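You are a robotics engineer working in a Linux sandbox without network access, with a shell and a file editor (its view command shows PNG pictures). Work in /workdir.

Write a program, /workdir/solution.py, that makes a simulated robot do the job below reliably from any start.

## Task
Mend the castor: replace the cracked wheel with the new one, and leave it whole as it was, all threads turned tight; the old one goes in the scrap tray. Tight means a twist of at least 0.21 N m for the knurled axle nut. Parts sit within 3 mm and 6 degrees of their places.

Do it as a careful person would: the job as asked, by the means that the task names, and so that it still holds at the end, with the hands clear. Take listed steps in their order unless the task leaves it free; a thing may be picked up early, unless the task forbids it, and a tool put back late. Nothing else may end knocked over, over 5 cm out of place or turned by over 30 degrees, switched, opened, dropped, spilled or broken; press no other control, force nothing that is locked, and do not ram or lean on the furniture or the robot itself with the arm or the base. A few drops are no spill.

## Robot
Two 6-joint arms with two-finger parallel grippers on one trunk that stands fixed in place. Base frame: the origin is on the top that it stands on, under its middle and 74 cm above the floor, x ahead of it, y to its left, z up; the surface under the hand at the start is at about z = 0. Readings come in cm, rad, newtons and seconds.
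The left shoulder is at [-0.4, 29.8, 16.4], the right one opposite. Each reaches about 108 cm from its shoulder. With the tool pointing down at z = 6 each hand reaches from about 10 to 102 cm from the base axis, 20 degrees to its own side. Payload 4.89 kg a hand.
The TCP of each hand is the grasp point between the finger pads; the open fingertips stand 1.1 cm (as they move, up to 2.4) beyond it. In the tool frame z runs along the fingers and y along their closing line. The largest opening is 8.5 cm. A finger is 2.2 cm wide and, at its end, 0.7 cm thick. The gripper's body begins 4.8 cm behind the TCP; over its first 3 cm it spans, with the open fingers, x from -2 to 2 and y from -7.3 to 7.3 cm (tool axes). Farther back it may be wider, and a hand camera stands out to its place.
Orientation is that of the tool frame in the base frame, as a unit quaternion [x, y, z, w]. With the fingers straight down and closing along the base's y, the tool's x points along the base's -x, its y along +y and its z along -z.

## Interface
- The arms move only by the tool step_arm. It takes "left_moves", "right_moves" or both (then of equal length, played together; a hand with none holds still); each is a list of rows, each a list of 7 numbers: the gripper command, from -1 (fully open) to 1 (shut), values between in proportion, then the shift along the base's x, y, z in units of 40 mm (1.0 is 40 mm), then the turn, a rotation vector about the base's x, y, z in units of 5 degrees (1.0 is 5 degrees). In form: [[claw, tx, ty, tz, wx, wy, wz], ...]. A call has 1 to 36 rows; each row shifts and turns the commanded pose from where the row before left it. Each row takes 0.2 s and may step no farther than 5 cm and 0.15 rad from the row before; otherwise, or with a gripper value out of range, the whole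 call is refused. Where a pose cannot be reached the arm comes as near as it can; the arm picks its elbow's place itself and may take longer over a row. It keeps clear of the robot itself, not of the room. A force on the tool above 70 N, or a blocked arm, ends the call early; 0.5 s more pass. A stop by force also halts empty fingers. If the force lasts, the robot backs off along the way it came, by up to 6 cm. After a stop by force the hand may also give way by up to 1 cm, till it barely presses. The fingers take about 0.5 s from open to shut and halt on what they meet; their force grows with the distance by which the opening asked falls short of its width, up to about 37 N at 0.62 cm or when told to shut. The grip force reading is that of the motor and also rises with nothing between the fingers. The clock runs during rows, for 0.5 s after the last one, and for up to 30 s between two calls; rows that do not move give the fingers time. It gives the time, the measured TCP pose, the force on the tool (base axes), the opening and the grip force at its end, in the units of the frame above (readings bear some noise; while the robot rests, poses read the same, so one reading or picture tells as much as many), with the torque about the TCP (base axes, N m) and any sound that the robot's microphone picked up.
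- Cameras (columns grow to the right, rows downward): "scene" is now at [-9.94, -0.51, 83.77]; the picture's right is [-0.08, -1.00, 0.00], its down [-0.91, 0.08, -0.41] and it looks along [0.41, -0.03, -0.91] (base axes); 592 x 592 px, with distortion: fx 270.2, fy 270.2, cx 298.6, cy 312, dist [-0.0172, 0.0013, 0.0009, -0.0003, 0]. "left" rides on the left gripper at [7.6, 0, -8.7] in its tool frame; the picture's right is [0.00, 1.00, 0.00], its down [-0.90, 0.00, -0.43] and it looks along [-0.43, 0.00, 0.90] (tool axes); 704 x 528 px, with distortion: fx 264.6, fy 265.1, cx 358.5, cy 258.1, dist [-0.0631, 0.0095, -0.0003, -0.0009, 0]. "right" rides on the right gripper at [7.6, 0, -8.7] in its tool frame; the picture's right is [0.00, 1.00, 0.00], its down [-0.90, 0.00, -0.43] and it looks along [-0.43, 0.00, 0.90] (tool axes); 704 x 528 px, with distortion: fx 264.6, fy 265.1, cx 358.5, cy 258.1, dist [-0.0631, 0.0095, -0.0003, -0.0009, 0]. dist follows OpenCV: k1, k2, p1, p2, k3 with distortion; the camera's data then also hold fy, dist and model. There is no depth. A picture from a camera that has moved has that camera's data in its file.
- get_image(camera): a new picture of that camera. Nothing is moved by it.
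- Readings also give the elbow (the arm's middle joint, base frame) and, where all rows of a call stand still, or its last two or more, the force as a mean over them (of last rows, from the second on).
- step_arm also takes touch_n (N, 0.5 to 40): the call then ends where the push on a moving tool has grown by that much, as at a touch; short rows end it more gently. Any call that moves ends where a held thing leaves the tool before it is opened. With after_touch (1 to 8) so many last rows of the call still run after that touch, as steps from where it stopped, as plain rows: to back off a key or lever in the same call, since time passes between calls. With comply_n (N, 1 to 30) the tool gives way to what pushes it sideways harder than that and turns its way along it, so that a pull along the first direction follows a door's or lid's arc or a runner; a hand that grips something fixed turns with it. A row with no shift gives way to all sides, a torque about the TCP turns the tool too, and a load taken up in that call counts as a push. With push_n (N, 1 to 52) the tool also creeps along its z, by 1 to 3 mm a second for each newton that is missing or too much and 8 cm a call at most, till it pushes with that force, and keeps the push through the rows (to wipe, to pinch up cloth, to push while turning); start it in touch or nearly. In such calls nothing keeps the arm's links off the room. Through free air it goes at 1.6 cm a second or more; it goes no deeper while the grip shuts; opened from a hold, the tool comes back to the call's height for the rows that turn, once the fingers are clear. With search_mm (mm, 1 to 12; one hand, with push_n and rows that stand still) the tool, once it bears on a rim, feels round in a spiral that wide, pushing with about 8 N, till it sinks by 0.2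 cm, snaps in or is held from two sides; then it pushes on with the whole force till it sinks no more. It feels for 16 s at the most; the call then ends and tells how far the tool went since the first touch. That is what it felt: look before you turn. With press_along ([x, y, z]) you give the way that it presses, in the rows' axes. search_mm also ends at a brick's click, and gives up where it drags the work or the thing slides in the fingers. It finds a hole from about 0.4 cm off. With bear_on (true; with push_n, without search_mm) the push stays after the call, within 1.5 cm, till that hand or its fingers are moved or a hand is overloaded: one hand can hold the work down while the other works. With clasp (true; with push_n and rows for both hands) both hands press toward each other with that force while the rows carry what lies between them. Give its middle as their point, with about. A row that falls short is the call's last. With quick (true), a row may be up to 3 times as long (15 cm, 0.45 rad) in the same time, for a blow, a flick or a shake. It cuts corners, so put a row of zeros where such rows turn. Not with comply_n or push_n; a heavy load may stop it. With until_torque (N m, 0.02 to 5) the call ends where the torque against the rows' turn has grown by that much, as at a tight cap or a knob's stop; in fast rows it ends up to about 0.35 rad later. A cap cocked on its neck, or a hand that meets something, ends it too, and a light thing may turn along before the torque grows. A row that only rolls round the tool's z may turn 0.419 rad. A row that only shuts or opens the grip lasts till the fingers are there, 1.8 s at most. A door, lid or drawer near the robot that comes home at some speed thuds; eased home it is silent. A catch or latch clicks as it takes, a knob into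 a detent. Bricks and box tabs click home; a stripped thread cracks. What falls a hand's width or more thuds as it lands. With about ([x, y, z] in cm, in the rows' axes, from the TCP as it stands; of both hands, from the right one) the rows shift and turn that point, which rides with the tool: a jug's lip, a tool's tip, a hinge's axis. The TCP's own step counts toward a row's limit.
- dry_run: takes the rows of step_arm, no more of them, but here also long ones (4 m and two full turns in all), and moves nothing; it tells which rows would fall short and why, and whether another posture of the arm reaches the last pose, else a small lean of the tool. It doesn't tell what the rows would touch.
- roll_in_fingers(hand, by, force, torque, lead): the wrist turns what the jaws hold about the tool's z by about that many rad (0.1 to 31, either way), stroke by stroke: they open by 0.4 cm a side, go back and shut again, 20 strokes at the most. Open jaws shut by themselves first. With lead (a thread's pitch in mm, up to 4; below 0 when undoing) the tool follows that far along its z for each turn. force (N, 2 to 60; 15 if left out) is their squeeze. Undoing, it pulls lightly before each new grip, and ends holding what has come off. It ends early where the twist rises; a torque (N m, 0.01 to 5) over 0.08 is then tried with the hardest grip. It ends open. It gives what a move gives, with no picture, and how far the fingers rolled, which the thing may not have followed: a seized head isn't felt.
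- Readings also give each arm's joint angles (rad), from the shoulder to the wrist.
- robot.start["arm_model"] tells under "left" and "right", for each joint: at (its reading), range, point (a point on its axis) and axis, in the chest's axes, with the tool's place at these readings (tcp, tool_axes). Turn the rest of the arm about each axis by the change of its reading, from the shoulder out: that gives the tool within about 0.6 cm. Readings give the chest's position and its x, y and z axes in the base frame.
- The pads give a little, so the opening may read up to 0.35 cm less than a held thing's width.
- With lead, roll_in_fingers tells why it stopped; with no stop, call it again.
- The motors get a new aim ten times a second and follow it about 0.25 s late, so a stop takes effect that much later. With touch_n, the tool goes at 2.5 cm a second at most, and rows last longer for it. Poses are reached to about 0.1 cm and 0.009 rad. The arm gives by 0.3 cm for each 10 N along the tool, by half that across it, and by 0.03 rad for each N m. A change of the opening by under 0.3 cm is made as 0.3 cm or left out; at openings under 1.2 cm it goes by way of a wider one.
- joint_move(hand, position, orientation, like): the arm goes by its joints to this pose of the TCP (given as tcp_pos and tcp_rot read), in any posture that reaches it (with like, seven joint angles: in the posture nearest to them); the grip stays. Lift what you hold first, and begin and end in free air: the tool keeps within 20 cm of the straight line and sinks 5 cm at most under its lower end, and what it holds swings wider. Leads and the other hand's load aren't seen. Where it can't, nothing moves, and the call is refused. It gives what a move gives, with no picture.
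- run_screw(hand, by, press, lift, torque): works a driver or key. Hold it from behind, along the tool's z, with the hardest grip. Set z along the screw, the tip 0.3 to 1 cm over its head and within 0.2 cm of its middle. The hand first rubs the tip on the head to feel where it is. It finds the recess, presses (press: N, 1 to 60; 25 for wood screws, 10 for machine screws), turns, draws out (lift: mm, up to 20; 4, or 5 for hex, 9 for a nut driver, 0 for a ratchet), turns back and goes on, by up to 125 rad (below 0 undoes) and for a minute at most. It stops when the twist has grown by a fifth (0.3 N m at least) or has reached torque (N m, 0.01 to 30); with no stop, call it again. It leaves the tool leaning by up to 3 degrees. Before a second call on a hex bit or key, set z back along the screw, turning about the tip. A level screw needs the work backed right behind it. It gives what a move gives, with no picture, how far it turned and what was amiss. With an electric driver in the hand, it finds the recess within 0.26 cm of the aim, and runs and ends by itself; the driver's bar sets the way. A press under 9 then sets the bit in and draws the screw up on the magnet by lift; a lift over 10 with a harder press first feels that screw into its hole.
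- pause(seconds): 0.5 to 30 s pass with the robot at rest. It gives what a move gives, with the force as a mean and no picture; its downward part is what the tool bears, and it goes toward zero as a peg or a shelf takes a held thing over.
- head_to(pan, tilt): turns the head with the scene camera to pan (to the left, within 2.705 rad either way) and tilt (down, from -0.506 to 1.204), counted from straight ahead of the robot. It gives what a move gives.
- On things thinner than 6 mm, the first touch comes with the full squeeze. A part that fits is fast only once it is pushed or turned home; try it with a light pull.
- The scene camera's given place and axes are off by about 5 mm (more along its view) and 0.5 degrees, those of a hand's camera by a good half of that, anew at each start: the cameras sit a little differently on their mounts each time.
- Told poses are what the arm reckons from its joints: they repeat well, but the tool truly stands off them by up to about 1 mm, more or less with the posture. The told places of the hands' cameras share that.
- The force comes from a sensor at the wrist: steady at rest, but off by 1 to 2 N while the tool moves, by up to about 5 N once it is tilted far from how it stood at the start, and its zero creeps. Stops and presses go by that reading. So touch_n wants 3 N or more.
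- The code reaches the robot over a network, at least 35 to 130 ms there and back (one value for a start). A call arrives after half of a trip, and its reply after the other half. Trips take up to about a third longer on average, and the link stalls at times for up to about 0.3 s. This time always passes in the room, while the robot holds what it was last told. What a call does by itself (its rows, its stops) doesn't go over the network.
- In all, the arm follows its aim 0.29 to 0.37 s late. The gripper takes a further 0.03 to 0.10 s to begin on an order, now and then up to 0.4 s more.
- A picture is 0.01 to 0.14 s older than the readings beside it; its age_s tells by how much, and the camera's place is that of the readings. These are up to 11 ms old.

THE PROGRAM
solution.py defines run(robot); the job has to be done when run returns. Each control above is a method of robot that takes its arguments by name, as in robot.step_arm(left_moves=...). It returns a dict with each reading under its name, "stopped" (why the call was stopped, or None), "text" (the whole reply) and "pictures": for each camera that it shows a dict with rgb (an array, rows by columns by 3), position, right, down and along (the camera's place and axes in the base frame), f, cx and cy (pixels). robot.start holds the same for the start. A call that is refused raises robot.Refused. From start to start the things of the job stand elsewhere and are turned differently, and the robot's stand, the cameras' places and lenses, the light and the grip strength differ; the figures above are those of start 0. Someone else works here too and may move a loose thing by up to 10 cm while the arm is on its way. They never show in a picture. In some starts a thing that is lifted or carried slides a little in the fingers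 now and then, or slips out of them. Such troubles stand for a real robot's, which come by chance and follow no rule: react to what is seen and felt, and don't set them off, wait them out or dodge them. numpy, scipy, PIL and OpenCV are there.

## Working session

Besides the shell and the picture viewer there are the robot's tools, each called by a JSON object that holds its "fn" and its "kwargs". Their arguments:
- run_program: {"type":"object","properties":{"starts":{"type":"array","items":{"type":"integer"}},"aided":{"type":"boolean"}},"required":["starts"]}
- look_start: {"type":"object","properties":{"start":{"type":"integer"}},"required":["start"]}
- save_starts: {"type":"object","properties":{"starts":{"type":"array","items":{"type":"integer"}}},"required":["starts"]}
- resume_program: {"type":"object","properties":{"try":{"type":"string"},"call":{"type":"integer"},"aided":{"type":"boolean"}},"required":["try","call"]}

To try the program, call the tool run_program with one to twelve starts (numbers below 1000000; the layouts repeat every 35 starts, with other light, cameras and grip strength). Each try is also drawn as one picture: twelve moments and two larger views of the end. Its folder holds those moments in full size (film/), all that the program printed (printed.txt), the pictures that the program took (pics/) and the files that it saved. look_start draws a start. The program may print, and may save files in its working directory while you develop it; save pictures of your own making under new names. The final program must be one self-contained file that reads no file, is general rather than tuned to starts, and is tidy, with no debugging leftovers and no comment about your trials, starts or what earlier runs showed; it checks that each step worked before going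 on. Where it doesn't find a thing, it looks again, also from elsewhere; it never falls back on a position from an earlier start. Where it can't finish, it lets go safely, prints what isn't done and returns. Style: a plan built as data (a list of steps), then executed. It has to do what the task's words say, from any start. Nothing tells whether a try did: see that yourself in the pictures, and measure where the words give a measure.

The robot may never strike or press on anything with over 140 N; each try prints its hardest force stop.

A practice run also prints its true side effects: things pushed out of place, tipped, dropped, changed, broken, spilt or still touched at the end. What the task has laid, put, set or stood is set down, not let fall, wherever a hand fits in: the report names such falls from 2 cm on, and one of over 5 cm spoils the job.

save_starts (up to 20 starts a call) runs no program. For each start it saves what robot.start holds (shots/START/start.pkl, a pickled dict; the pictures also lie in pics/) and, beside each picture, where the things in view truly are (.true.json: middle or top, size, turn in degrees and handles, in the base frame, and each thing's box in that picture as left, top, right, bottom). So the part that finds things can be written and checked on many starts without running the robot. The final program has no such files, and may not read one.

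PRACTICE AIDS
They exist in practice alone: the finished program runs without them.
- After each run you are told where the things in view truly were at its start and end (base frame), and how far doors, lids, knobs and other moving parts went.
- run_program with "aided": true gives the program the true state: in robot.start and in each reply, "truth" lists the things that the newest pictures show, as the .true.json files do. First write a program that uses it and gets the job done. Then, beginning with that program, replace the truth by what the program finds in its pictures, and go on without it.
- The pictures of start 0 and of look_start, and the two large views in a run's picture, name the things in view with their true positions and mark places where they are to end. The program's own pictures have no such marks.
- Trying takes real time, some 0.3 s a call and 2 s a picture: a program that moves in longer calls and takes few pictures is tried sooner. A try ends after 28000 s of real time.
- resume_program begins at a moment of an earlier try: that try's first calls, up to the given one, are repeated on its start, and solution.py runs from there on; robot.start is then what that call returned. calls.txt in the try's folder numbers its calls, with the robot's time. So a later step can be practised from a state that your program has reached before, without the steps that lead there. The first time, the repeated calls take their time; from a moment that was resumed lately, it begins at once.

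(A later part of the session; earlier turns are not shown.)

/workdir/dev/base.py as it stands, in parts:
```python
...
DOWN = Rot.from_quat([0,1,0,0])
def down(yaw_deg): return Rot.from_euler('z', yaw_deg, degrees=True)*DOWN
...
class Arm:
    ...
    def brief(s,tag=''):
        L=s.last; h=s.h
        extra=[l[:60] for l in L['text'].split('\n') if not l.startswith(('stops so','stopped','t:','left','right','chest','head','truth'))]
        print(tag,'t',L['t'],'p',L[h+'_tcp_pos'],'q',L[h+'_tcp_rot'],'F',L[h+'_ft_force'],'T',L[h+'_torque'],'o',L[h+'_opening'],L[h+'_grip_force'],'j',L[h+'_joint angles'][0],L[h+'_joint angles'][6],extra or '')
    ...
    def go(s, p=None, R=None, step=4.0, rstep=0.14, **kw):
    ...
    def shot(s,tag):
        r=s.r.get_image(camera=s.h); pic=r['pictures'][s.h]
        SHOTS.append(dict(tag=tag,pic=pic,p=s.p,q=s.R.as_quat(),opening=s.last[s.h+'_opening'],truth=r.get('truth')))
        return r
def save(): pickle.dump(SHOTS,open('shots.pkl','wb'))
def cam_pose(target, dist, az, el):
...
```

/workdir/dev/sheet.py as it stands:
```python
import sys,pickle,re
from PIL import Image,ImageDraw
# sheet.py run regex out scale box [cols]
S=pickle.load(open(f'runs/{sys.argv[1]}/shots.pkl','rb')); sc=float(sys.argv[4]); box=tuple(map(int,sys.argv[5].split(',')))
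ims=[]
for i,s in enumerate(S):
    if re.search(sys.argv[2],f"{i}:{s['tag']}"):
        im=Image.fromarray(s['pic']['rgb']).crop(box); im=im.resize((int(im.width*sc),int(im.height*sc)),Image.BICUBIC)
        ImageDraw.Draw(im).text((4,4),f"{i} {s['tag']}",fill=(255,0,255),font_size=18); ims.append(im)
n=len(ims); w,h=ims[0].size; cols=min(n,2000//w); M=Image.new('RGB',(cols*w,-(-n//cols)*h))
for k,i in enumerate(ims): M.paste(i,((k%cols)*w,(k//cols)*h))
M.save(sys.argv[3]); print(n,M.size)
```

View /tmp/a.png

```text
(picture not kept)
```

```bash
cd /workdir; python3 dev/sheet.py 007_start0 'brakeon|bare45|bare-135|bareside' /tmp/b.png 2.2 210,110,510,390
```

```text
9 (1980, 1848)
```

View /tmp/b.png

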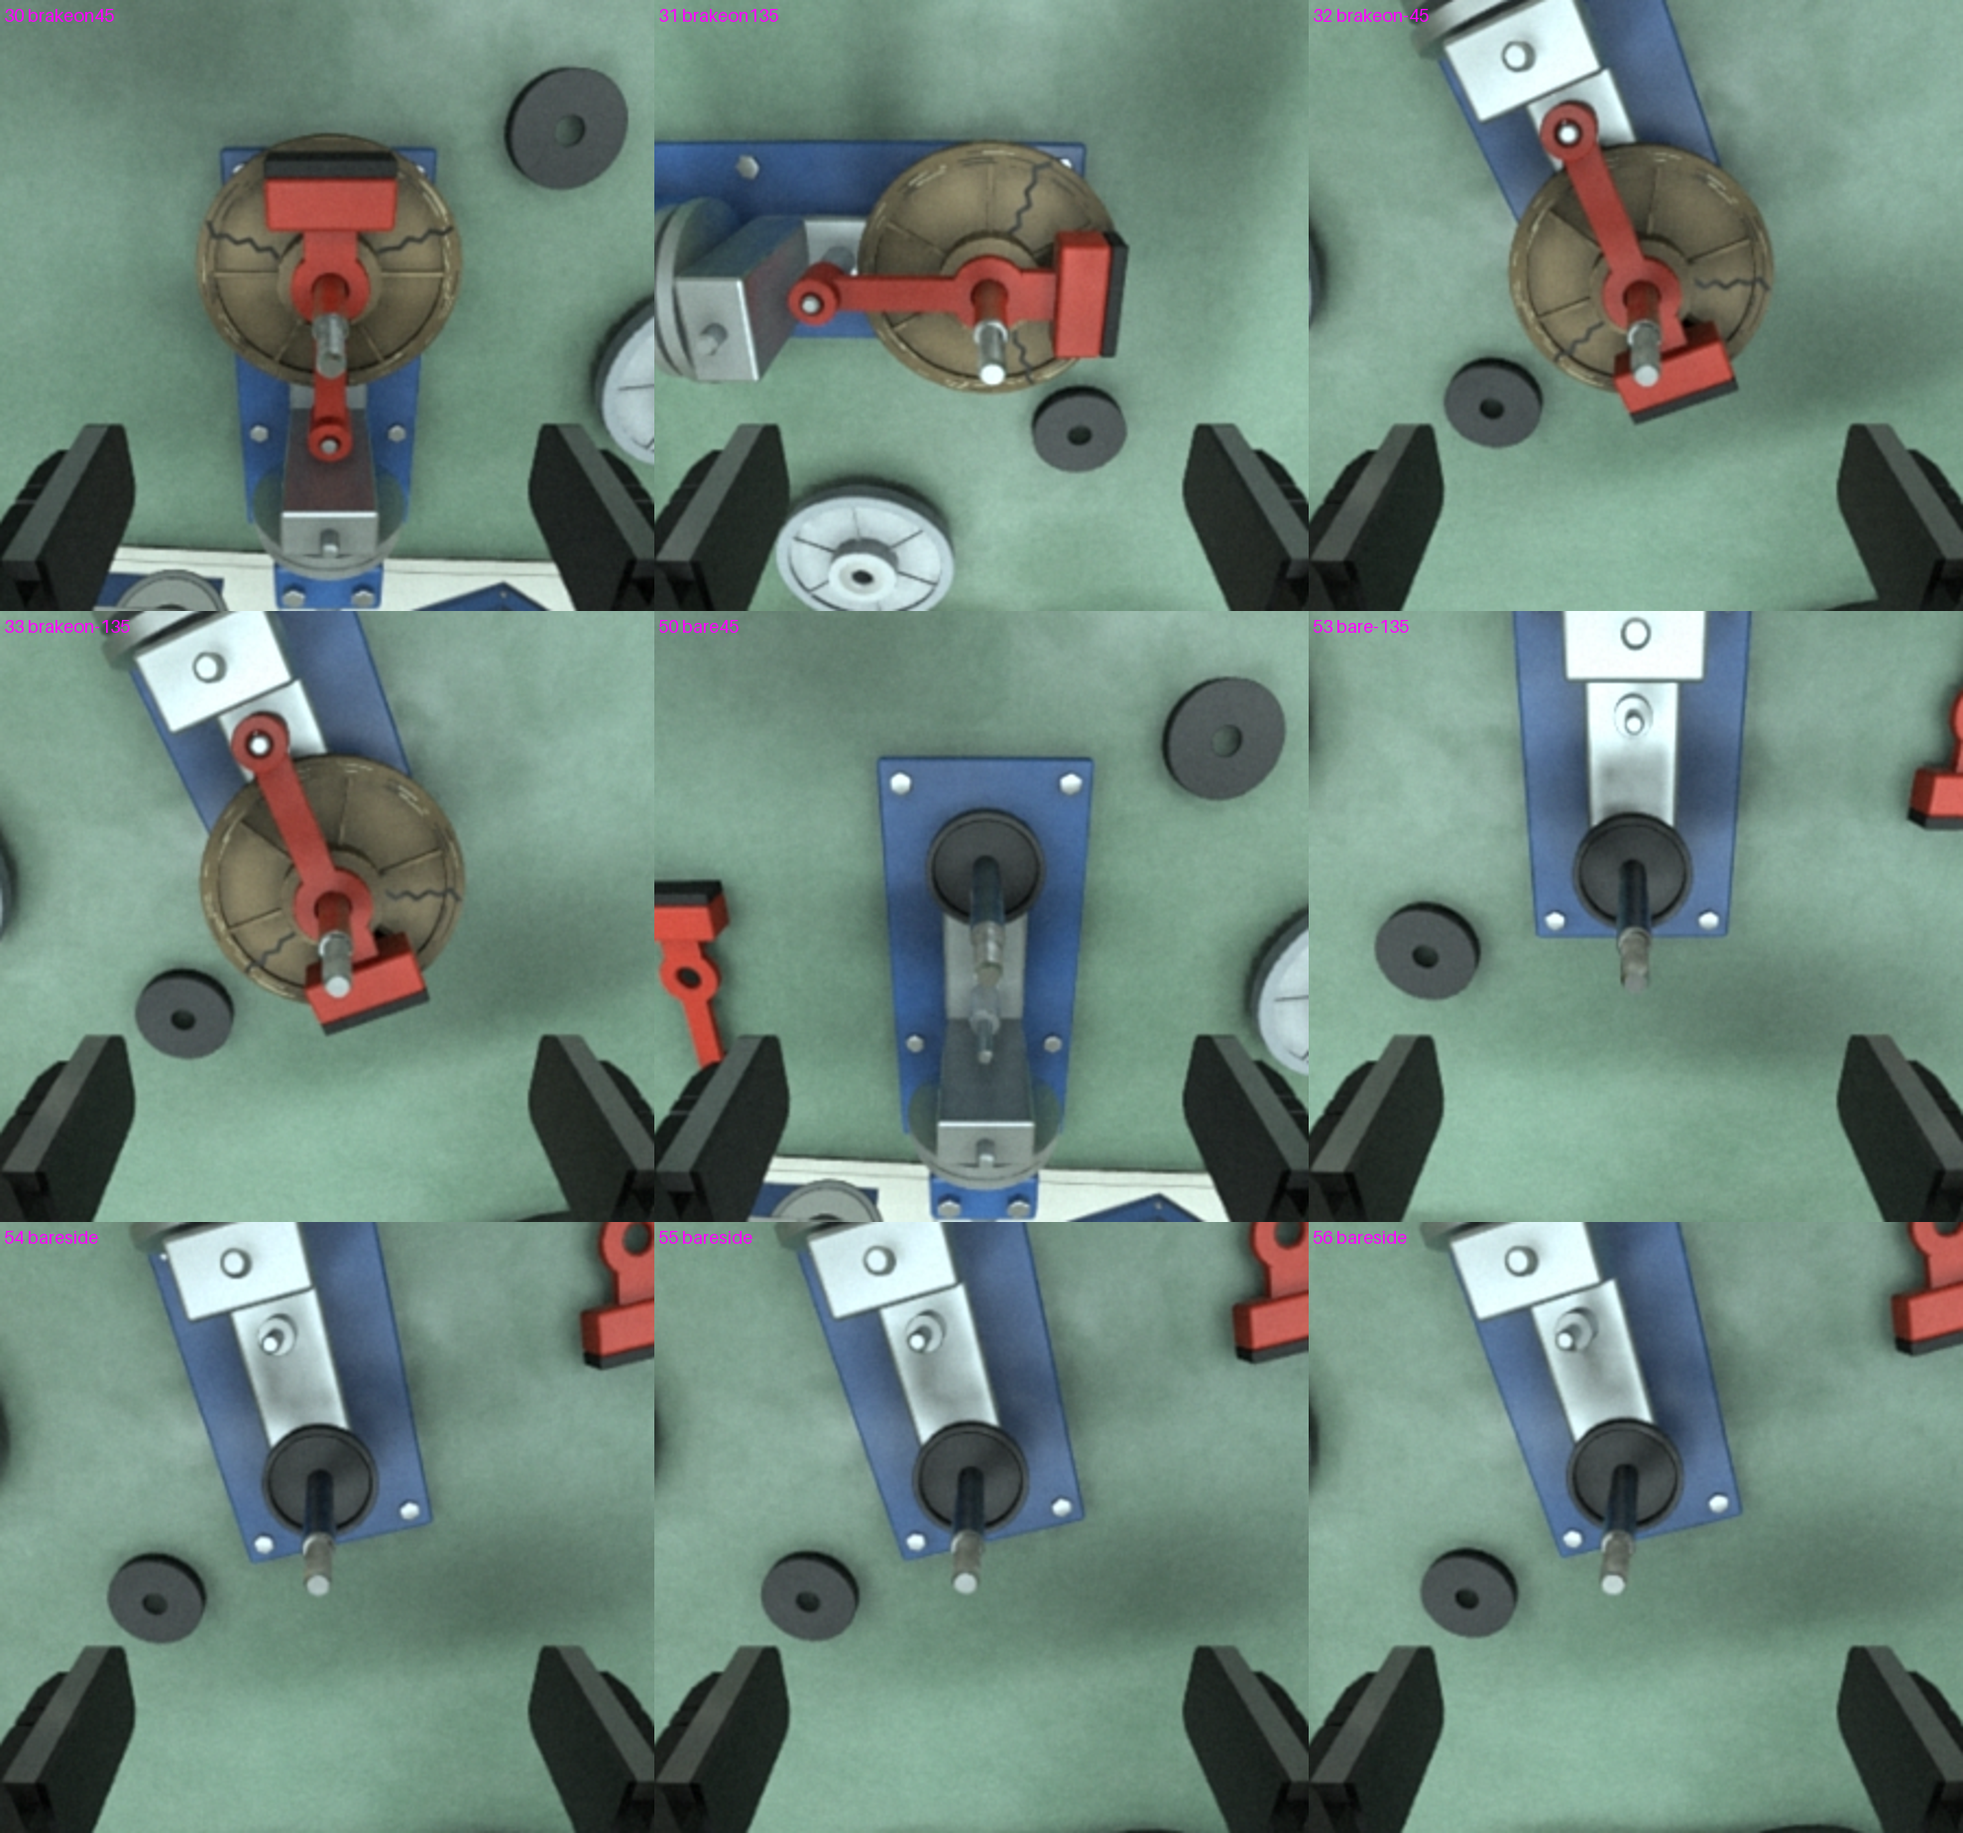

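```bash
cd /workdir; cat > dev/e5.py <<'E'
def run2(robot):
    l = Arm(robot,'left'); l.go([40,25,55])
    a = Arm(robot, 'right'); a.last=l.last
    a.go([28,-10,25],down(45))
    def dry(arm,x,y,yaw,z=4.5):
        p=arm.p; y0=(arm.R*DOWN.inv()).as_euler('xyz',degrees=True)[2]
        rows=[[0,(x-p[0])/4,(y-p[1])/4,(17-p[2])/4,0,0,(yaw-y0)/5],[0,0,0,(z-17)/4,0,0,0]]
        t=robot.dry_run(**{arm.h+'_moves':[list(map(float,r)) for r in rows]})
        return t
    seen=set()
    print('right arm')
    for y in (22,18,14,10,6,0,-6,-10,-14,-20):
        s=''
        for x in (0,2,4,6,8,10,12,14,16,18):
            t=dry(a,x,y,110)['text']; ok=t.startswith('every row'); s+=' .' if ok else ' X'
            if not ok and len(seen)<4 and t[:40] not in seen: seen.add(t[:40]); print(x,y,t[:330])
        print('%4d'%y,s)
    print(dry(a,4.6,16.6,80))
    for t,d,az,el in (([0,0,14],30,0,20),([0,0,14],34,-45,20)):
        p,R=cam_pose(t,d,az,el); y0=180+az if az<0 else 175
        a.go([28,-10,25],down(100)); a.go([28,-10,25],down(y0)); a.go(p+[0,0,3],R); a.brief('m'); a.shot('mast')
    a.go([28,-10,25],down(100))
E
cat dev/base.py dev/e5.py > solution.py
```

```text
(no output)
```

{"fn": "run_program", "kwargs": {"starts": [16], "aided": true}}

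```text
start 16: the program ran to its end; ended at 36 s after 112 calls; force stops 0; side effects: none; picture: runs/009_start16/film.png
truly, at the start (base frame, cm): new wheel middle [45.0, -25.6, 1.4], turned 71.0 degrees; brake block middle [25.6, -11.2, 6.0], turned -45.0 degrees; outer wheel middle [24.7, -12.0, 7.7], turned -45.0 degrees; thread guard middle [24.7, -12.0, 8.8], turned -45.0 degrees; fork plate middle [27.5, -9.3, 10.2], turned -45.0 degrees; thick washer middle [24.7, -12.0, 10.4], turned -45.0 degrees; knurled axle nut middle [24.7, -12.0, 11.4], turned -45.0 degrees; cracked wheel middle [24.7, -12.0, 4.3], turned -45.0 degrees; scrap tray top [4.6, 16.6, 0.4], turned -45.0 degrees; leaflet middle [41.4, 9.0, 13.3], turned -33.0 degrees
truly, at the end (base frame, cm): new wheel middle [45.0, -25.6, 1.4], turned 71.0 degrees; brake block middle [25.6, -11.2, 6.0], turned -45.0 degrees; outer wheel middle [24.7, -12.0, 7.7], turned -45.0 degrees; thread guard middle [24.7, -12.0, 8.8], turned -45.0 degrees; fork plate middle [27.5, -9.3, 10.2], turned -45.0 degrees; thick washer middle [24.7, -12.0, 10.4], turned -45.0 degrees; knurled axle nut middle [24.7, -12.0, 11.4], turned -45.0 degrees; cracked wheel middle [24.7, -12.0, 4.3], turned -45.0 degrees; scrap tray top [4.6, 16.6, 0.4], turned -45.0 degrees; leaflet middle [41.4, 9.0, 13.3], turned -33.0 degrees; scrap tray middle [4.6, 16.6, 2.0], turned -45.0 degrees
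44, 0.0] rad about the base axes)
  22  X X X X X X X . . .
  18  X X X X X . . . . .
  14  X X . . . . . . . .
  10  X X . . . . . . . .
   6  X X X X X . . . . .
   0  X X X X X X . . . .
  -6  X X . . . . . . . .
 -10  . . . . . . . . . .
 -14  . . . . . . . . . .
 -20  X X X X X X X . . .
{'stopped': None, 'text': 'right hand would fall short: row 2 (row 2: the arm would meet the other arm; short by 11.7 cm and 0.0 rad; no clear posture reaches the last pose from here; it does with the tool turned by [0.052, 0.262, 0.0] rad about the base axes)', 'right hand would fall short': 'row 2 (row 2: the arm would meet the other arm; short by 11.7 cm and 0.0 rad; no clear posture reaches the last pose from here; it does with the tool turned by [0.052, 0.262, 0.0] rad about the base axes)', 'truth': [{'name': 'new wheel', 'centre': [45.0, -25.6, 1.4], 'size': [10.0, 10.0, 2.8], 'yaw': 71.0, 'tilt': 0, 'foot_top_z': [0.0, 2.8]}, {'name': 'brake block', 'centre': [25.6, -11.2, 6.0], 'size': [4.2, 11.5, 2.0], 'yaw': -45.0, 'tilt': 0, 'foot_top_z': [4.9, 7.0]}, {'name': 'outer wheel', 'centre': [24.7, -12.0, 7.7], 'size': [10.0, 10.0, 2.8], 'yaw': -45.0, 'tilt': 0, 'foot_top_z': [6.2, 9.1]}, {'name': 'thread guard', 'centre': [24.7, -12.0, 8.8], 'size': [4.8, 4.6, 1.0], 'yaw': -45.0, 'tilt': 0, 'foot_top_z': [8.3, 9.3]}, {'name': 'fork plate', 'centre': [27.5, -9.3, 10.2], 'size': [3.6, 11.3, 1.6], 'yaw': -45.0, 'tilt': 0, 'foot_top_z': [9.4, 11.0]}, {'name': 'thick washer', 'centre': [24.7, -12.0, 10.4], 'size': [2.7, 2.6, 0.5], 'yaw': -45.0, 'tilt': 0, 'foot_top_z': [10.1, 10.6]}, {'name': 'knurled axle nut', 'centre': [24.7, -12.0, 11.4], 'size': [3.0, 2.9, 1.6], 'yaw': -45.0, 'tilt': 0, 'foot_top_z': [10.6, 12.2]}, {'name': 'cracked wheel', 'centre': [24.7, -12.0, 4.3], 'size':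 [10.0, 10.0, 2.8], 'yaw': -45.0, 'tilt': 0, 'foot_top_z': [2.9, 5.7]}, {'name': 'scrap tray', 'top': [4.6, 16.6, 0.4], 'size': [15.2, 15.2], 'yaw': -45.0}, {'name': 'leaflet', 'centre': [41.4, 9.0, 13.3], 'size': [42.0, 19.3, 26.5], 'yaw': -33.0, 'tilt': 0, 'foot_top_z': [0.0, 26.5]}, {'name': 'scrap tray', 'centre': [4.6, 16.6, 2.0], 'size': [16.0, 16.0, 4.0], 'yaw': -45.0, 'tilt': 0, 'foot_top_z': [0.0, 4.0]}], 'pictures': {}}
m t 25.6 p [16.6, -0.0, 26.43] q [0.925, -0.001, -0.38, 0.002] F [0.8, 0.7, 0.2] T [-0.04, 0.06, 0.07] o 8.51 0.0 j 0.721 -2.583 
m t 33.0 p [14.44, -14.39, 27.69] q [0.855, -0.353, -0.35, -0.145] F [1.5, 0.6, 0.2] T [-0.01, 0.13, 0.15] o 8.51 0.1 j 0.105 -2.421
```

```bash
cd /workdir; head -7 runs/009_start16/printed.txt | cut -c1-330; python3 dev/sheet.py 009_start16 'mast' /tmp/a.png 1 0,0,704,528; python3 - <<'E'
from PIL import Image
a=Image.open('/tmp/a.png').rotate(180); M=Image.new('RGB',(2000,592)); M.paste(a,(0,0)); M.paste(Image.open('/workdir/runs/009_start16/pics/000_scene.png'),(1408,0)); M.save('/tmp/a.png')
E
```

```text
STOP stopped in row 6 (left hand): the arm was blocked; the commanded pose is now the measured 
right arm
0 22 right hand would fall short: row 1, 2 (row 1: the arm would meet the other arm; short by 6.1 cm and 0.157 rad; no clear posture reaches the last pose from here)
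12 22 right hand would fall short: row 2 (row 2: the arm would meet the other arm; short by 7.6 cm and 0.0 rad; no clear posture reaches the last pose from here; it does with the tool turned by [-0.087, 0.244, 0.0] rad about the base axes)
  22  X X X X X X X . . .
  18  X X X X X . . . . .
  14  X X . . . . . . . .
2 (1408, 528)
```

View /tmp/a.png

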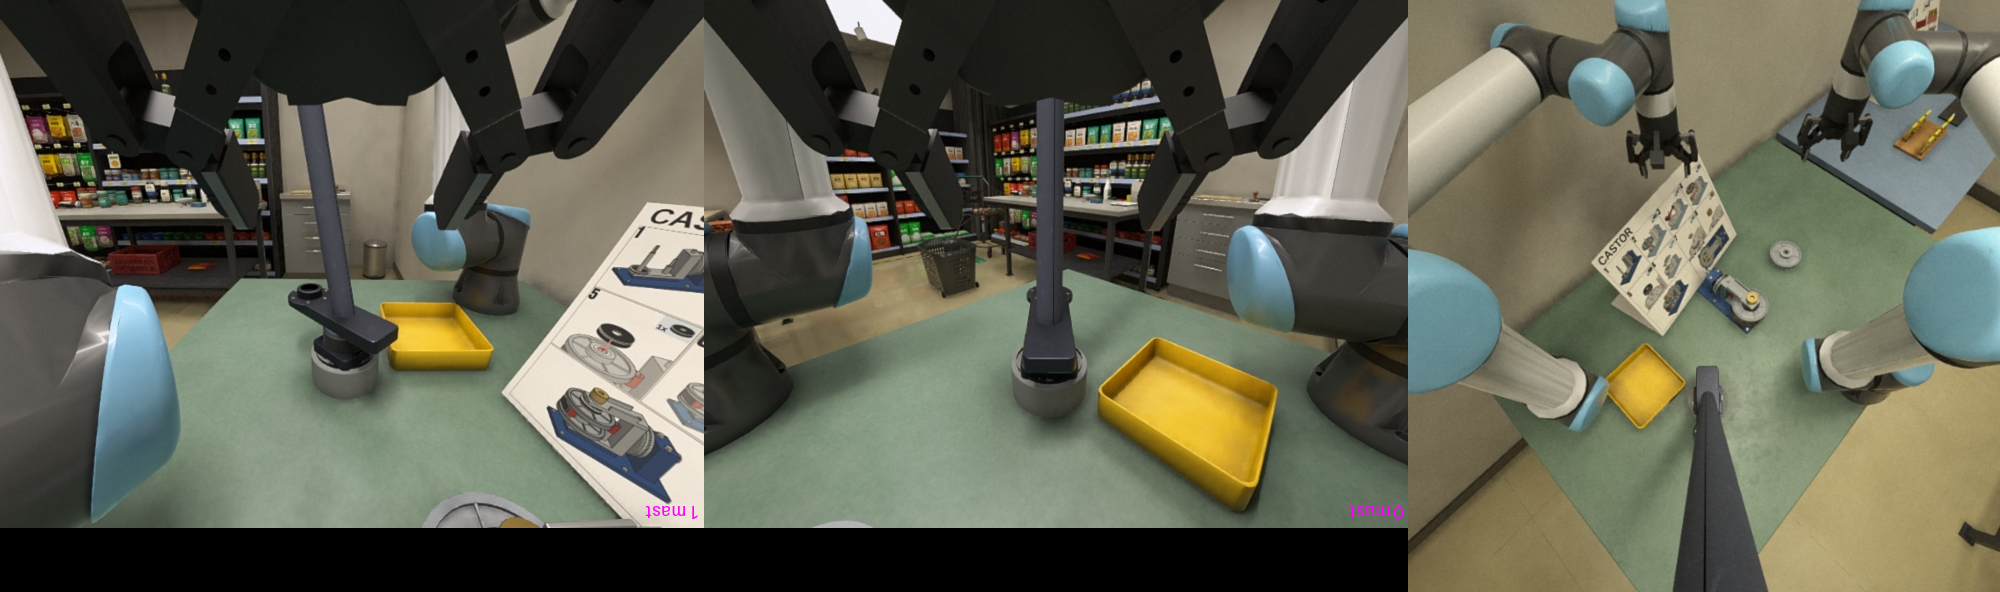

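```bash
cd /workdir; mkdir -p src; cat > src/10_geometry.py <<'E'
import itertools
from dataclasses import dataclass, field

import cv2
import numpy as np
from scipy import ndimage, optimize
from scipy.spatial.transform import Rotation

UP = np.array([0.0, 0.0, 1.0])


class Trouble(Exception):
    """A step did not work."""


# ---------------------------------------------------------------- poses (4 x 4 matrices, cm)

def pose(place=(0, 0, 0), turn=(0, 0, 0)):
    matrix = np.eye(4)
    matrix[:3, :3] = Rotation.from_rotvec(turn).as_matrix()
    matrix[:3, 3] = place
    return matrix


def level(x, y, z, yaw=0.0):
    return pose((x, y, z), (0, 0, yaw))


def carry(matrix, points):
    return np.asarray(points, float) @ matrix[:3, :3].T + matrix[:3, 3]


def inverse(matrix):
    return np.linalg.inv(matrix)


def yaw_of(matrix):
    return np.arctan2(matrix[1, 0], matrix[0, 0])


def tilt_of(matrix):
    return np.arccos(np.clip(matrix[2, 2], -1, 1))


def turn_of(matrix):
    return Rotation.from_matrix(matrix[:3, :3]).as_rotvec()


def wrap(angle):
    return (angle + np.pi) % (2 * np.pi) - np.pi


def distance(a, b):
    """Distance in the table's plane."""
    return float(np.hypot(a[0] - b[0], a[1] - b[1]))


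# ---------------------------------------------------------------- shapes

class Shape:
    """Edges that show in pictures, solids that hide them, and points of known colour."""

    SPACING = 0.2

    def __init__(self):
        self.points, self.tangents = np.zeros((0, 3)), np.zeros((0, 3))
        self.solids = []
        self.patches = []

    def _edge(self, points, tangents):
        self.points = np.vstack([self.points, points])
        self.tangents = np.vstack([self.tangents, np.broadcast_to(tangents, points.shape)])
        return self

    def circle(self, radius, z, x=0.0, y=0.0):
        count = int(np.clip(2 * np.pi * radius / self.SPACING, 24, 90))
        angle = np.arange(count) * 2 * np.pi / count
        cos, sin, zero = np.cos(angle), np.sin(angle), np.zeros(count)
        return self._edge(np.c_[x + radius * cos, y + radius * sin, z + zero], np.c_[-sin, cos, zero])

    def line(self, a, b):
        a, b = np.array(a, float), np.array(b, float)
        length = np.linalg.norm(b - a)
        count = int(np.clip(length / self.SPACING, 4, 40))
        return self._edge(a + np.outer((np.arange(count) + 1) / (count + 1), b - a), (b - a) / length)

    def rectangle(self, xs, ys, z):
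        corners = [(xs[0], ys[0], z), (xs[1], ys[0], z), (xs[1], ys[1], z), (xs[0], ys[1], z)]
        for a, b in zip(corners, corners[1:] + corners[:1]):
            self.line(a, b)
        return self

    def cylinder(self, radius, zs, x=0.0, rims=()):
        self.solids.append((np.array([x - radius, -radius, zs[0]]), np.array([x + radius, radius, zs[1]]), True))
        for z in rims:
            self.circle(radius, z, x)
        return self

    def box(self, xs, ys, zs, rims=()):
        low, high = np.sort([xs, ys, zs], axis=1).T
        self.solids.append((low, high, False))
        for z in rims:
            self.rectangle(xs, ys, z)
        return self

    def patch(self, colour, points):
        self.patches.append((colour, np.array(points, float)))
        return self

    def band(self, colour, radius, z, count=12):
        angle = np.arange(count) * 2 * np.pi / count
        return self.patch(colour, np.c_[radius * np.cos(angle), radius * np.sin(angle), np.full(count, z)])

    def area(self, colour, xs, ys, z):
        return self.patch(colour, [(x, y, z) for x in xs for y in ys])

    def add(self, other, z):
        """Takes in another shape, raised by z."""
        self._edge(other.points + z * UP, other.tangents)
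        self.solids += [(low + z * UP, high + z * UP, is_round) for low, high, is_round in other.solids]
        return self

    def hides(self, points, eye):
        """Which points lie behind a solid as seen from the eye, all in the shape's frame."""
        ray = eye - points
        ray = np.where(np.abs(ray) < 1e-9, 1e-9, ray)
        hidden = np.zeros(len(points), bool)
        for low, high, is_round in self.solids:
            ends = np.stack([(low + 0.01 - points) / ray, (high - 0.01 - points) / ray])
            enter, leave = ends.min(0).max(1), ends.max(0).min(1)
            if is_round:
                off = points[:, :2] - (low[:2] + high[:2]) / 2
                square = (ray[:, :2] ** 2).sum(1)
                middle = -(off * ray[:, :2]).sum(1) / square
                half = middle ** 2 - ((off ** 2).sum(1) - ((high[0] - low[0]) / 2 - 0.01) ** 2) / square
                half = np.where(half > 0, np.sqrt(np.abs(half)), -1.0)
                enter, leave = np.maximum(enter, middle - half), np.minimum(leave, middle + half)
            hidden |= np.maximum(enter, 0) < np.minimum(leave, 1)
        return hidden


def fingertip(opening):
    """How far the fingertips stand beyond the TCP at this opening."""
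    return float(np.interp(opening, [0, 2.0, 3.5, 4.5, 5.5, 6.5, 7.5, 8.5],
                           [2.36, 2.39, 2.29, 2.14, 1.96, 1.73, 1.44, 1.07]))


def gripper_shape(opening):
    """The gripper in the tool frame, a little larger than it is."""
    tip, half = fingertip(opening), opening / 2
    shape = Shape().box((-3.9, 3.9), (-4.2, 4.2), (-14, -7.4)).box((-2.1, 2.1), (-4.5, 4.5), (-9, -4.7))
    for side in (-1, 1):
        shape.box((-1.25, 1.25), (side * (half - 0.12), side * (half + 0.95)), (tip - 4.0, tip + 0.15))
        shape.box((-1.3, 1.3), (side * half, side * (half + 1.8)), (tip - 4.2, tip - 1.2))
        shape.box((-2.1, 2.1), (side * (half - 0.2), side * (half + 3.4)), (-9, tip - 3.6))
        shape.box((-2.1, 2.1), (side * 0.6, side * 7.4), (-9, tip - 5.6))
    return shape
E
cat > src/30_view.py <<'E'


# ---------------------------------------------------------------- pictures

class View:
    """One picture with its camera. A hand's camera carries a correction of its mount."""

    def __init__(self, picture, mount=None, tool=None, opening=None):
        self.rgb = np.asarray(picture["rgb"])[:, :, :3].astype(np.float32)
        axes = np.stack([picture["right"], picture["down"], picture["along"]], axis=1)
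        self.told = pose(picture["position"], Rotation.from_matrix(axes).as_rotvec())
        self.mount = np.zeros(6) if mount is None else mount
        self.focal = np.array([picture["f"], picture.get("fy", picture["f"])])
        self.centre = np.array([picture["cx"], picture["cy"]])
        self.dist = np.asarray(picture.get("dist", np.zeros(5)), float)
        self.blockers = [] if tool is None else [(gripper_shape(opening), tool)]
        self.tool = tool
        self._slopes = {}
        self._colours = None

    @property
    def camera(self):
        return self.told @ pose(self.mount[:3], self.mount[3:])

    def project(self, points):
        """Pixels of points; those behind the camera or far aside land outside the picture."""
        local = carry(inverse(self.camera), points)
        depth = np.maximum(local[..., 2], 1e-3)
        x, y = local[..., 0] / depth, local[..., 1] / depth
        k1, k2, p1, p2, k3 = self.dist
        r2 = np.minimum(x * x + y * y, 4.0)
        radial = 1 + r2 * (k1 + r2 * (k2 + r2 * k3))
        bent = np.stack([x * radial + 2 * p1 * x * y + p2 * (r2 + 2 * x * x),
                         y * radial + p1 * (r2 + 2 * y * y) + 2 * p2 * x * y], axis=-1)
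        return np.where(r2[..., None] < 4.0, bent * self.focal + self.centre, -1e3)

    def inside(self, pixels, margin=3):
        size = np.array(self.rgb.shape[1::-1])
        return ((pixels >= margin) & (pixels < size - 1 - margin)).all(axis=-1)

    def sees(self, points, blockers=()):
        """Which points are in the picture and hidden neither by the gripper nor by the blockers."""
        seen = self.inside(self.project(points))
        for shape, where in [*self.blockers, *blockers]:
            back = inverse(where)
            seen &= ~shape.hides(carry(back, points), carry(back, self.camera[:3, 3]))
        return seen

    def edge_strength(self, pixels, normals, blur):
        """The picture's slope across the given directions, over all three colours."""
        if blur not in self._slopes:
            smooth = cv2.GaussianBlur(np.log(self.rgb + 40), (0, 0), blur)
            self._slopes[blur] = [cv2.Sobel(smooth, cv2.CV_32F, *d) * blur / 8 for d in ((1, 0), (0, 1))]
        dx, dy = (sample(slope, pixels) for slope in self._slopes[blur])
        return np.sqrt(((dx * normals[..., :1] + dy * normals[..., 1:]) ** 2).mean(axis=-1))


def sample(image, pixels):
    """Bilinear values of an image at pixels of any array shape; zero outside it."""
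    flat = pixels.reshape(-1, 2).astype(np.float32)
    padded = np.vstack([flat, np.zeros((-len(flat) % 1024 or 1024, 2), np.float32)]).reshape(-1, 1024, 2)
    values = cv2.remap(image, padded, None, cv2.INTER_LINEAR)
    return values.reshape(-1, *image.shape[2:])[:len(flat)].reshape(*pixels.shape[:-1], *image.shape[2:])


def outline(view, shape, where, blockers=()):
    """The shape's visible edge points (in its own frame), with their pixels and normals."""
    points = carry(where, shape.points)
    seen = view.sees(points, [(shape, where), *blockers])
    pixels = view.project(points[seen])
    along = view.project(carry(where, (shape.points + 0.02 * shape.tangents)[seen])) - pixels
    along /= np.linalg.norm(along, axis=1, keepdims=True) + 1e-12
    return shape.points[seen], pixels, along[:, ::-1] * (1, -1)


def match_edges(view, shape, where, reach, blockers=()):
    """Looks across each visible edge point for the picture's edge, up to reach pixels off."""
    points, pixels, normals = outline(view, shape, where, blockers)
    offsets = np.arange(-reach - 0.5, reach + 0.75, 0.5)
    strength = view.edge_strength(pixels[:, None] + offsets[:, None] * normals[:, None], normals[:, None],
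                                  0.8 if reach <= 3 else 1.3)
    before, here, after = strength[:, :-2], strength[:, 1:-1], strength[:, 2:]
    merit = np.where((here >= before) & (here > after), here / (here + 0.04), 0.0)
    best = (merit * np.exp(-0.5 * (offsets[1:-1] / (0.7 * reach)) ** 2)).argmax(axis=1)
    before, here, after, merit = (a[np.arange(len(best)), best] for a in (before, here, after, merit))
    offset = offsets[1:-1][best] + 0.25 * np.clip((before - after) / (before - 2 * here + after - 1e-9), -1, 1)
    weight = np.where(merit > 0, here ** 2 / (here ** 2 + 0.02 ** 2), 0.0)
    return points, pixels + offset[:, None] * normals, normals, weight, offset


def align(shape, views, placing, spread, reaches=(6, 4, 3, 2, 2), blockers=()):
    """Least-squares fit of a shape's edges to pictures.

    placing(values) gives the shape's pose in each view; the values start at zero and are held
    there as weakly as spread says. Returns them with the share of edge points that agree.
    """
    values, spread = np.zeros(len(spread)), np.array(spread, float)

    def matched(reach):
        return [match_edges(view, shape, where, reach, blockers) for view, where in zip(views, placing(values))]

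    def errors(scaled, matches, softness):
        parts = [scaled]
        for view, where, (points, targets, normals, weight, _) in zip(views, placing(scaled * spread), matches):
            error = ((view.project(carry(where, points)) - targets) * normals).sum(axis=1)
            parts.append(np.sign(error) * softness * np.sqrt(weight * np.log1p((error / softness) ** 2)))
        return np.concatenate(parts)

    for reach in reaches:
        values = spread * optimize.least_squares(errors, values / spread, args=(matched(reach), reach / 4),
                                                 max_nfev=12).x
    agree = np.concatenate([weight * (np.abs(offset) < 0.9) for *_, weight, offset in matched(2)])
    return values, float(agree.mean()) if len(agree) >= 20 else 0.0
E
cat > dev/util.py <<'E'
import pickle,glob,sys,json
import numpy as np, cv2
from scipy.spatial.transform import Rotation
def load_src(upto='50'):
    g={}
    exec(compile(''.join(open(f).read() for f in sorted(glob.glob('/workdir/src/*.py')) if f.split('/')[-1][:2]<upto),'src','exec'),g); return g
globals().update(load_src())
def shots(run): return pickle.load(open(f'/workdir/runs/{run}/shots.pkl','rb'))
def mkview(s,mount=None):
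    T=np.eye(4); T[:3,:3]=Rotation.from_quat(s['q']).as_matrix(); T[:3,3]=s['p']
    return View(s['pic'],mount,T,s['opening'])
def rectify(v,where,xs,ys,z,res=40,grid=True):
    X,Y=np.meshgrid(np.arange(xs[0],xs[1],1/res),np.arange(ys[1],ys[0],-1/res))
    px=v.project(carry(where,np.stack([X,Y,X*0+z],-1))).astype(np.float32)
    im=np.clip(cv2.remap(v.rgb,px,None,cv2.INTER_CUBIC),0,255).astype(np.uint8)
    if grid:
        for x in range(int(np.ceil(xs[0])),int(xs[1])+1):
            c=int((x-xs[0])*res); im[::4,min(c,im.shape[1]-1)]=(255,0,255); cv2.putText(im,str(x),(c+2,12),0,0.45,(255,255,0),1)
        for y in range(int(np.ceil(ys[0])),int(ys[1])+1):
            r=int((ys[1]-y)*res); im[min(r,im.shape[0]-1),::4]=(255,0,255); cv2.putText(im,str(y),(2,r-2),0,0.45,(255,255,0),1)
    return im
def overlay(v,shape,where,size=400,tag='',blockers=(),pad=12):
    _,px,_=outline(v,shape,where,blockers); al=v.project(carry(where,shape.points)); al=al[v.inside(al)]
    if not len(al): al=np.array([[0,0],[700,500.]])
    c=(al.min(0)+al.max(0))/2; h=(al.max(0)-al.min(0)).max()/2+pad; k=size/(2*h)
    M=np.array([[k,0,-k*(c[0]-h)],[0,k,-k*(c[1]-h)]]); im=np.clip(cv2.warpAffine(v.rgb,M,(size,size),flags=cv2.INTER_CUBIC),0,255).astype(np.uint8)
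    for p in (px-c+h)*k: cv2.circle(im,(int(p[0]*16),int(p[1]*16)),14,(255,0,255),-1,cv2.LINE_AA,4)
    cv2.putText(im,tag,(3,14),0,0.5,(255,255,0),1); return im
def tile(ims,out='/tmp/a.png',W=2000):
    w=max(i.shape[1] for i in ims);h=max(i.shape[0] for i in ims); cols=min(len(ims),max(1,W//w)); M=np.zeros((-(-len(ims)//cols)*h,cols*w,3),np.uint8)
    for k,i in enumerate(ims): M[(k//cols)*h:(k//cols)*h+i.shape[0],(k%cols)*w:(k%cols)*w+i.shape[1]]=i
    cv2.imwrite(out,M[:,:,::-1])
E
cat > dev/m1.py <<'E'
import sys; sys.path.insert(0,'/workdir/dev')
from util import *
S=shots('006_start0'); mount=np.zeros(6)
V=[mkview(s,mount) for s in S if s['tag'].startswith('cal')]
sh=Shape().cylinder(1.48,(10.6,12.2),rims=[12.2]).circle(0.45,12.2).cylinder(5,(7.05,8.25),rims=[8.25]).box((-1.8,9.5),(-1.8,1.8),(9.4,10.1),rims=[10.1]).cylinder(2.4,(8.3,9.35),rims=[9.35])
C=level(28.284,-15.556,0,np.pi/4)
def placing(v):
    mount[:]=v[:6]; return [C@level(v[6],v[7],0,v[8])]*len(V)
v,q=align(sh,V,placing,[.3]*3+[.006]*3+[.5,.5,.05],reaches=(12,9,6,4,3,2,2)); print(v.round(4),q); W=placing(v)[0]
np.save('/tmp/mount0.npy',mount); np.save('/tmp/C0.npy',W)
S7=shots('007_start0'); g=lambda t,k=0:mkview([s for s in S7 if s['tag']==t][k],mount)
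ims=[rectify(V[4],W,(-6,18),(-5.5,5.5),10.1),rectify(g('bare-135'),W,(-6,18),(-5.5,5.5),0.6),rectify(g('brakeon-45'),W,(-6,18),(-5.5,5.5),6.23),rectify(g('brakeon-45'),W,(-6,18),(-5.5,5.5),6.95),rectify(g('bare-135'),W,(-6,18),(-5.5,5.5),9.4),rectify(g('bare135'),W,(-6,18),(-5.5,5.5),0.6)]
tile(ims)
E
python3 dev/m1.py
```

```text
[-0.1451 -0.2392 -0.0943 -0.0105  0.0007  0.0004  0.0253  0.1594 -0.004 ] 0.6711520140265711
```

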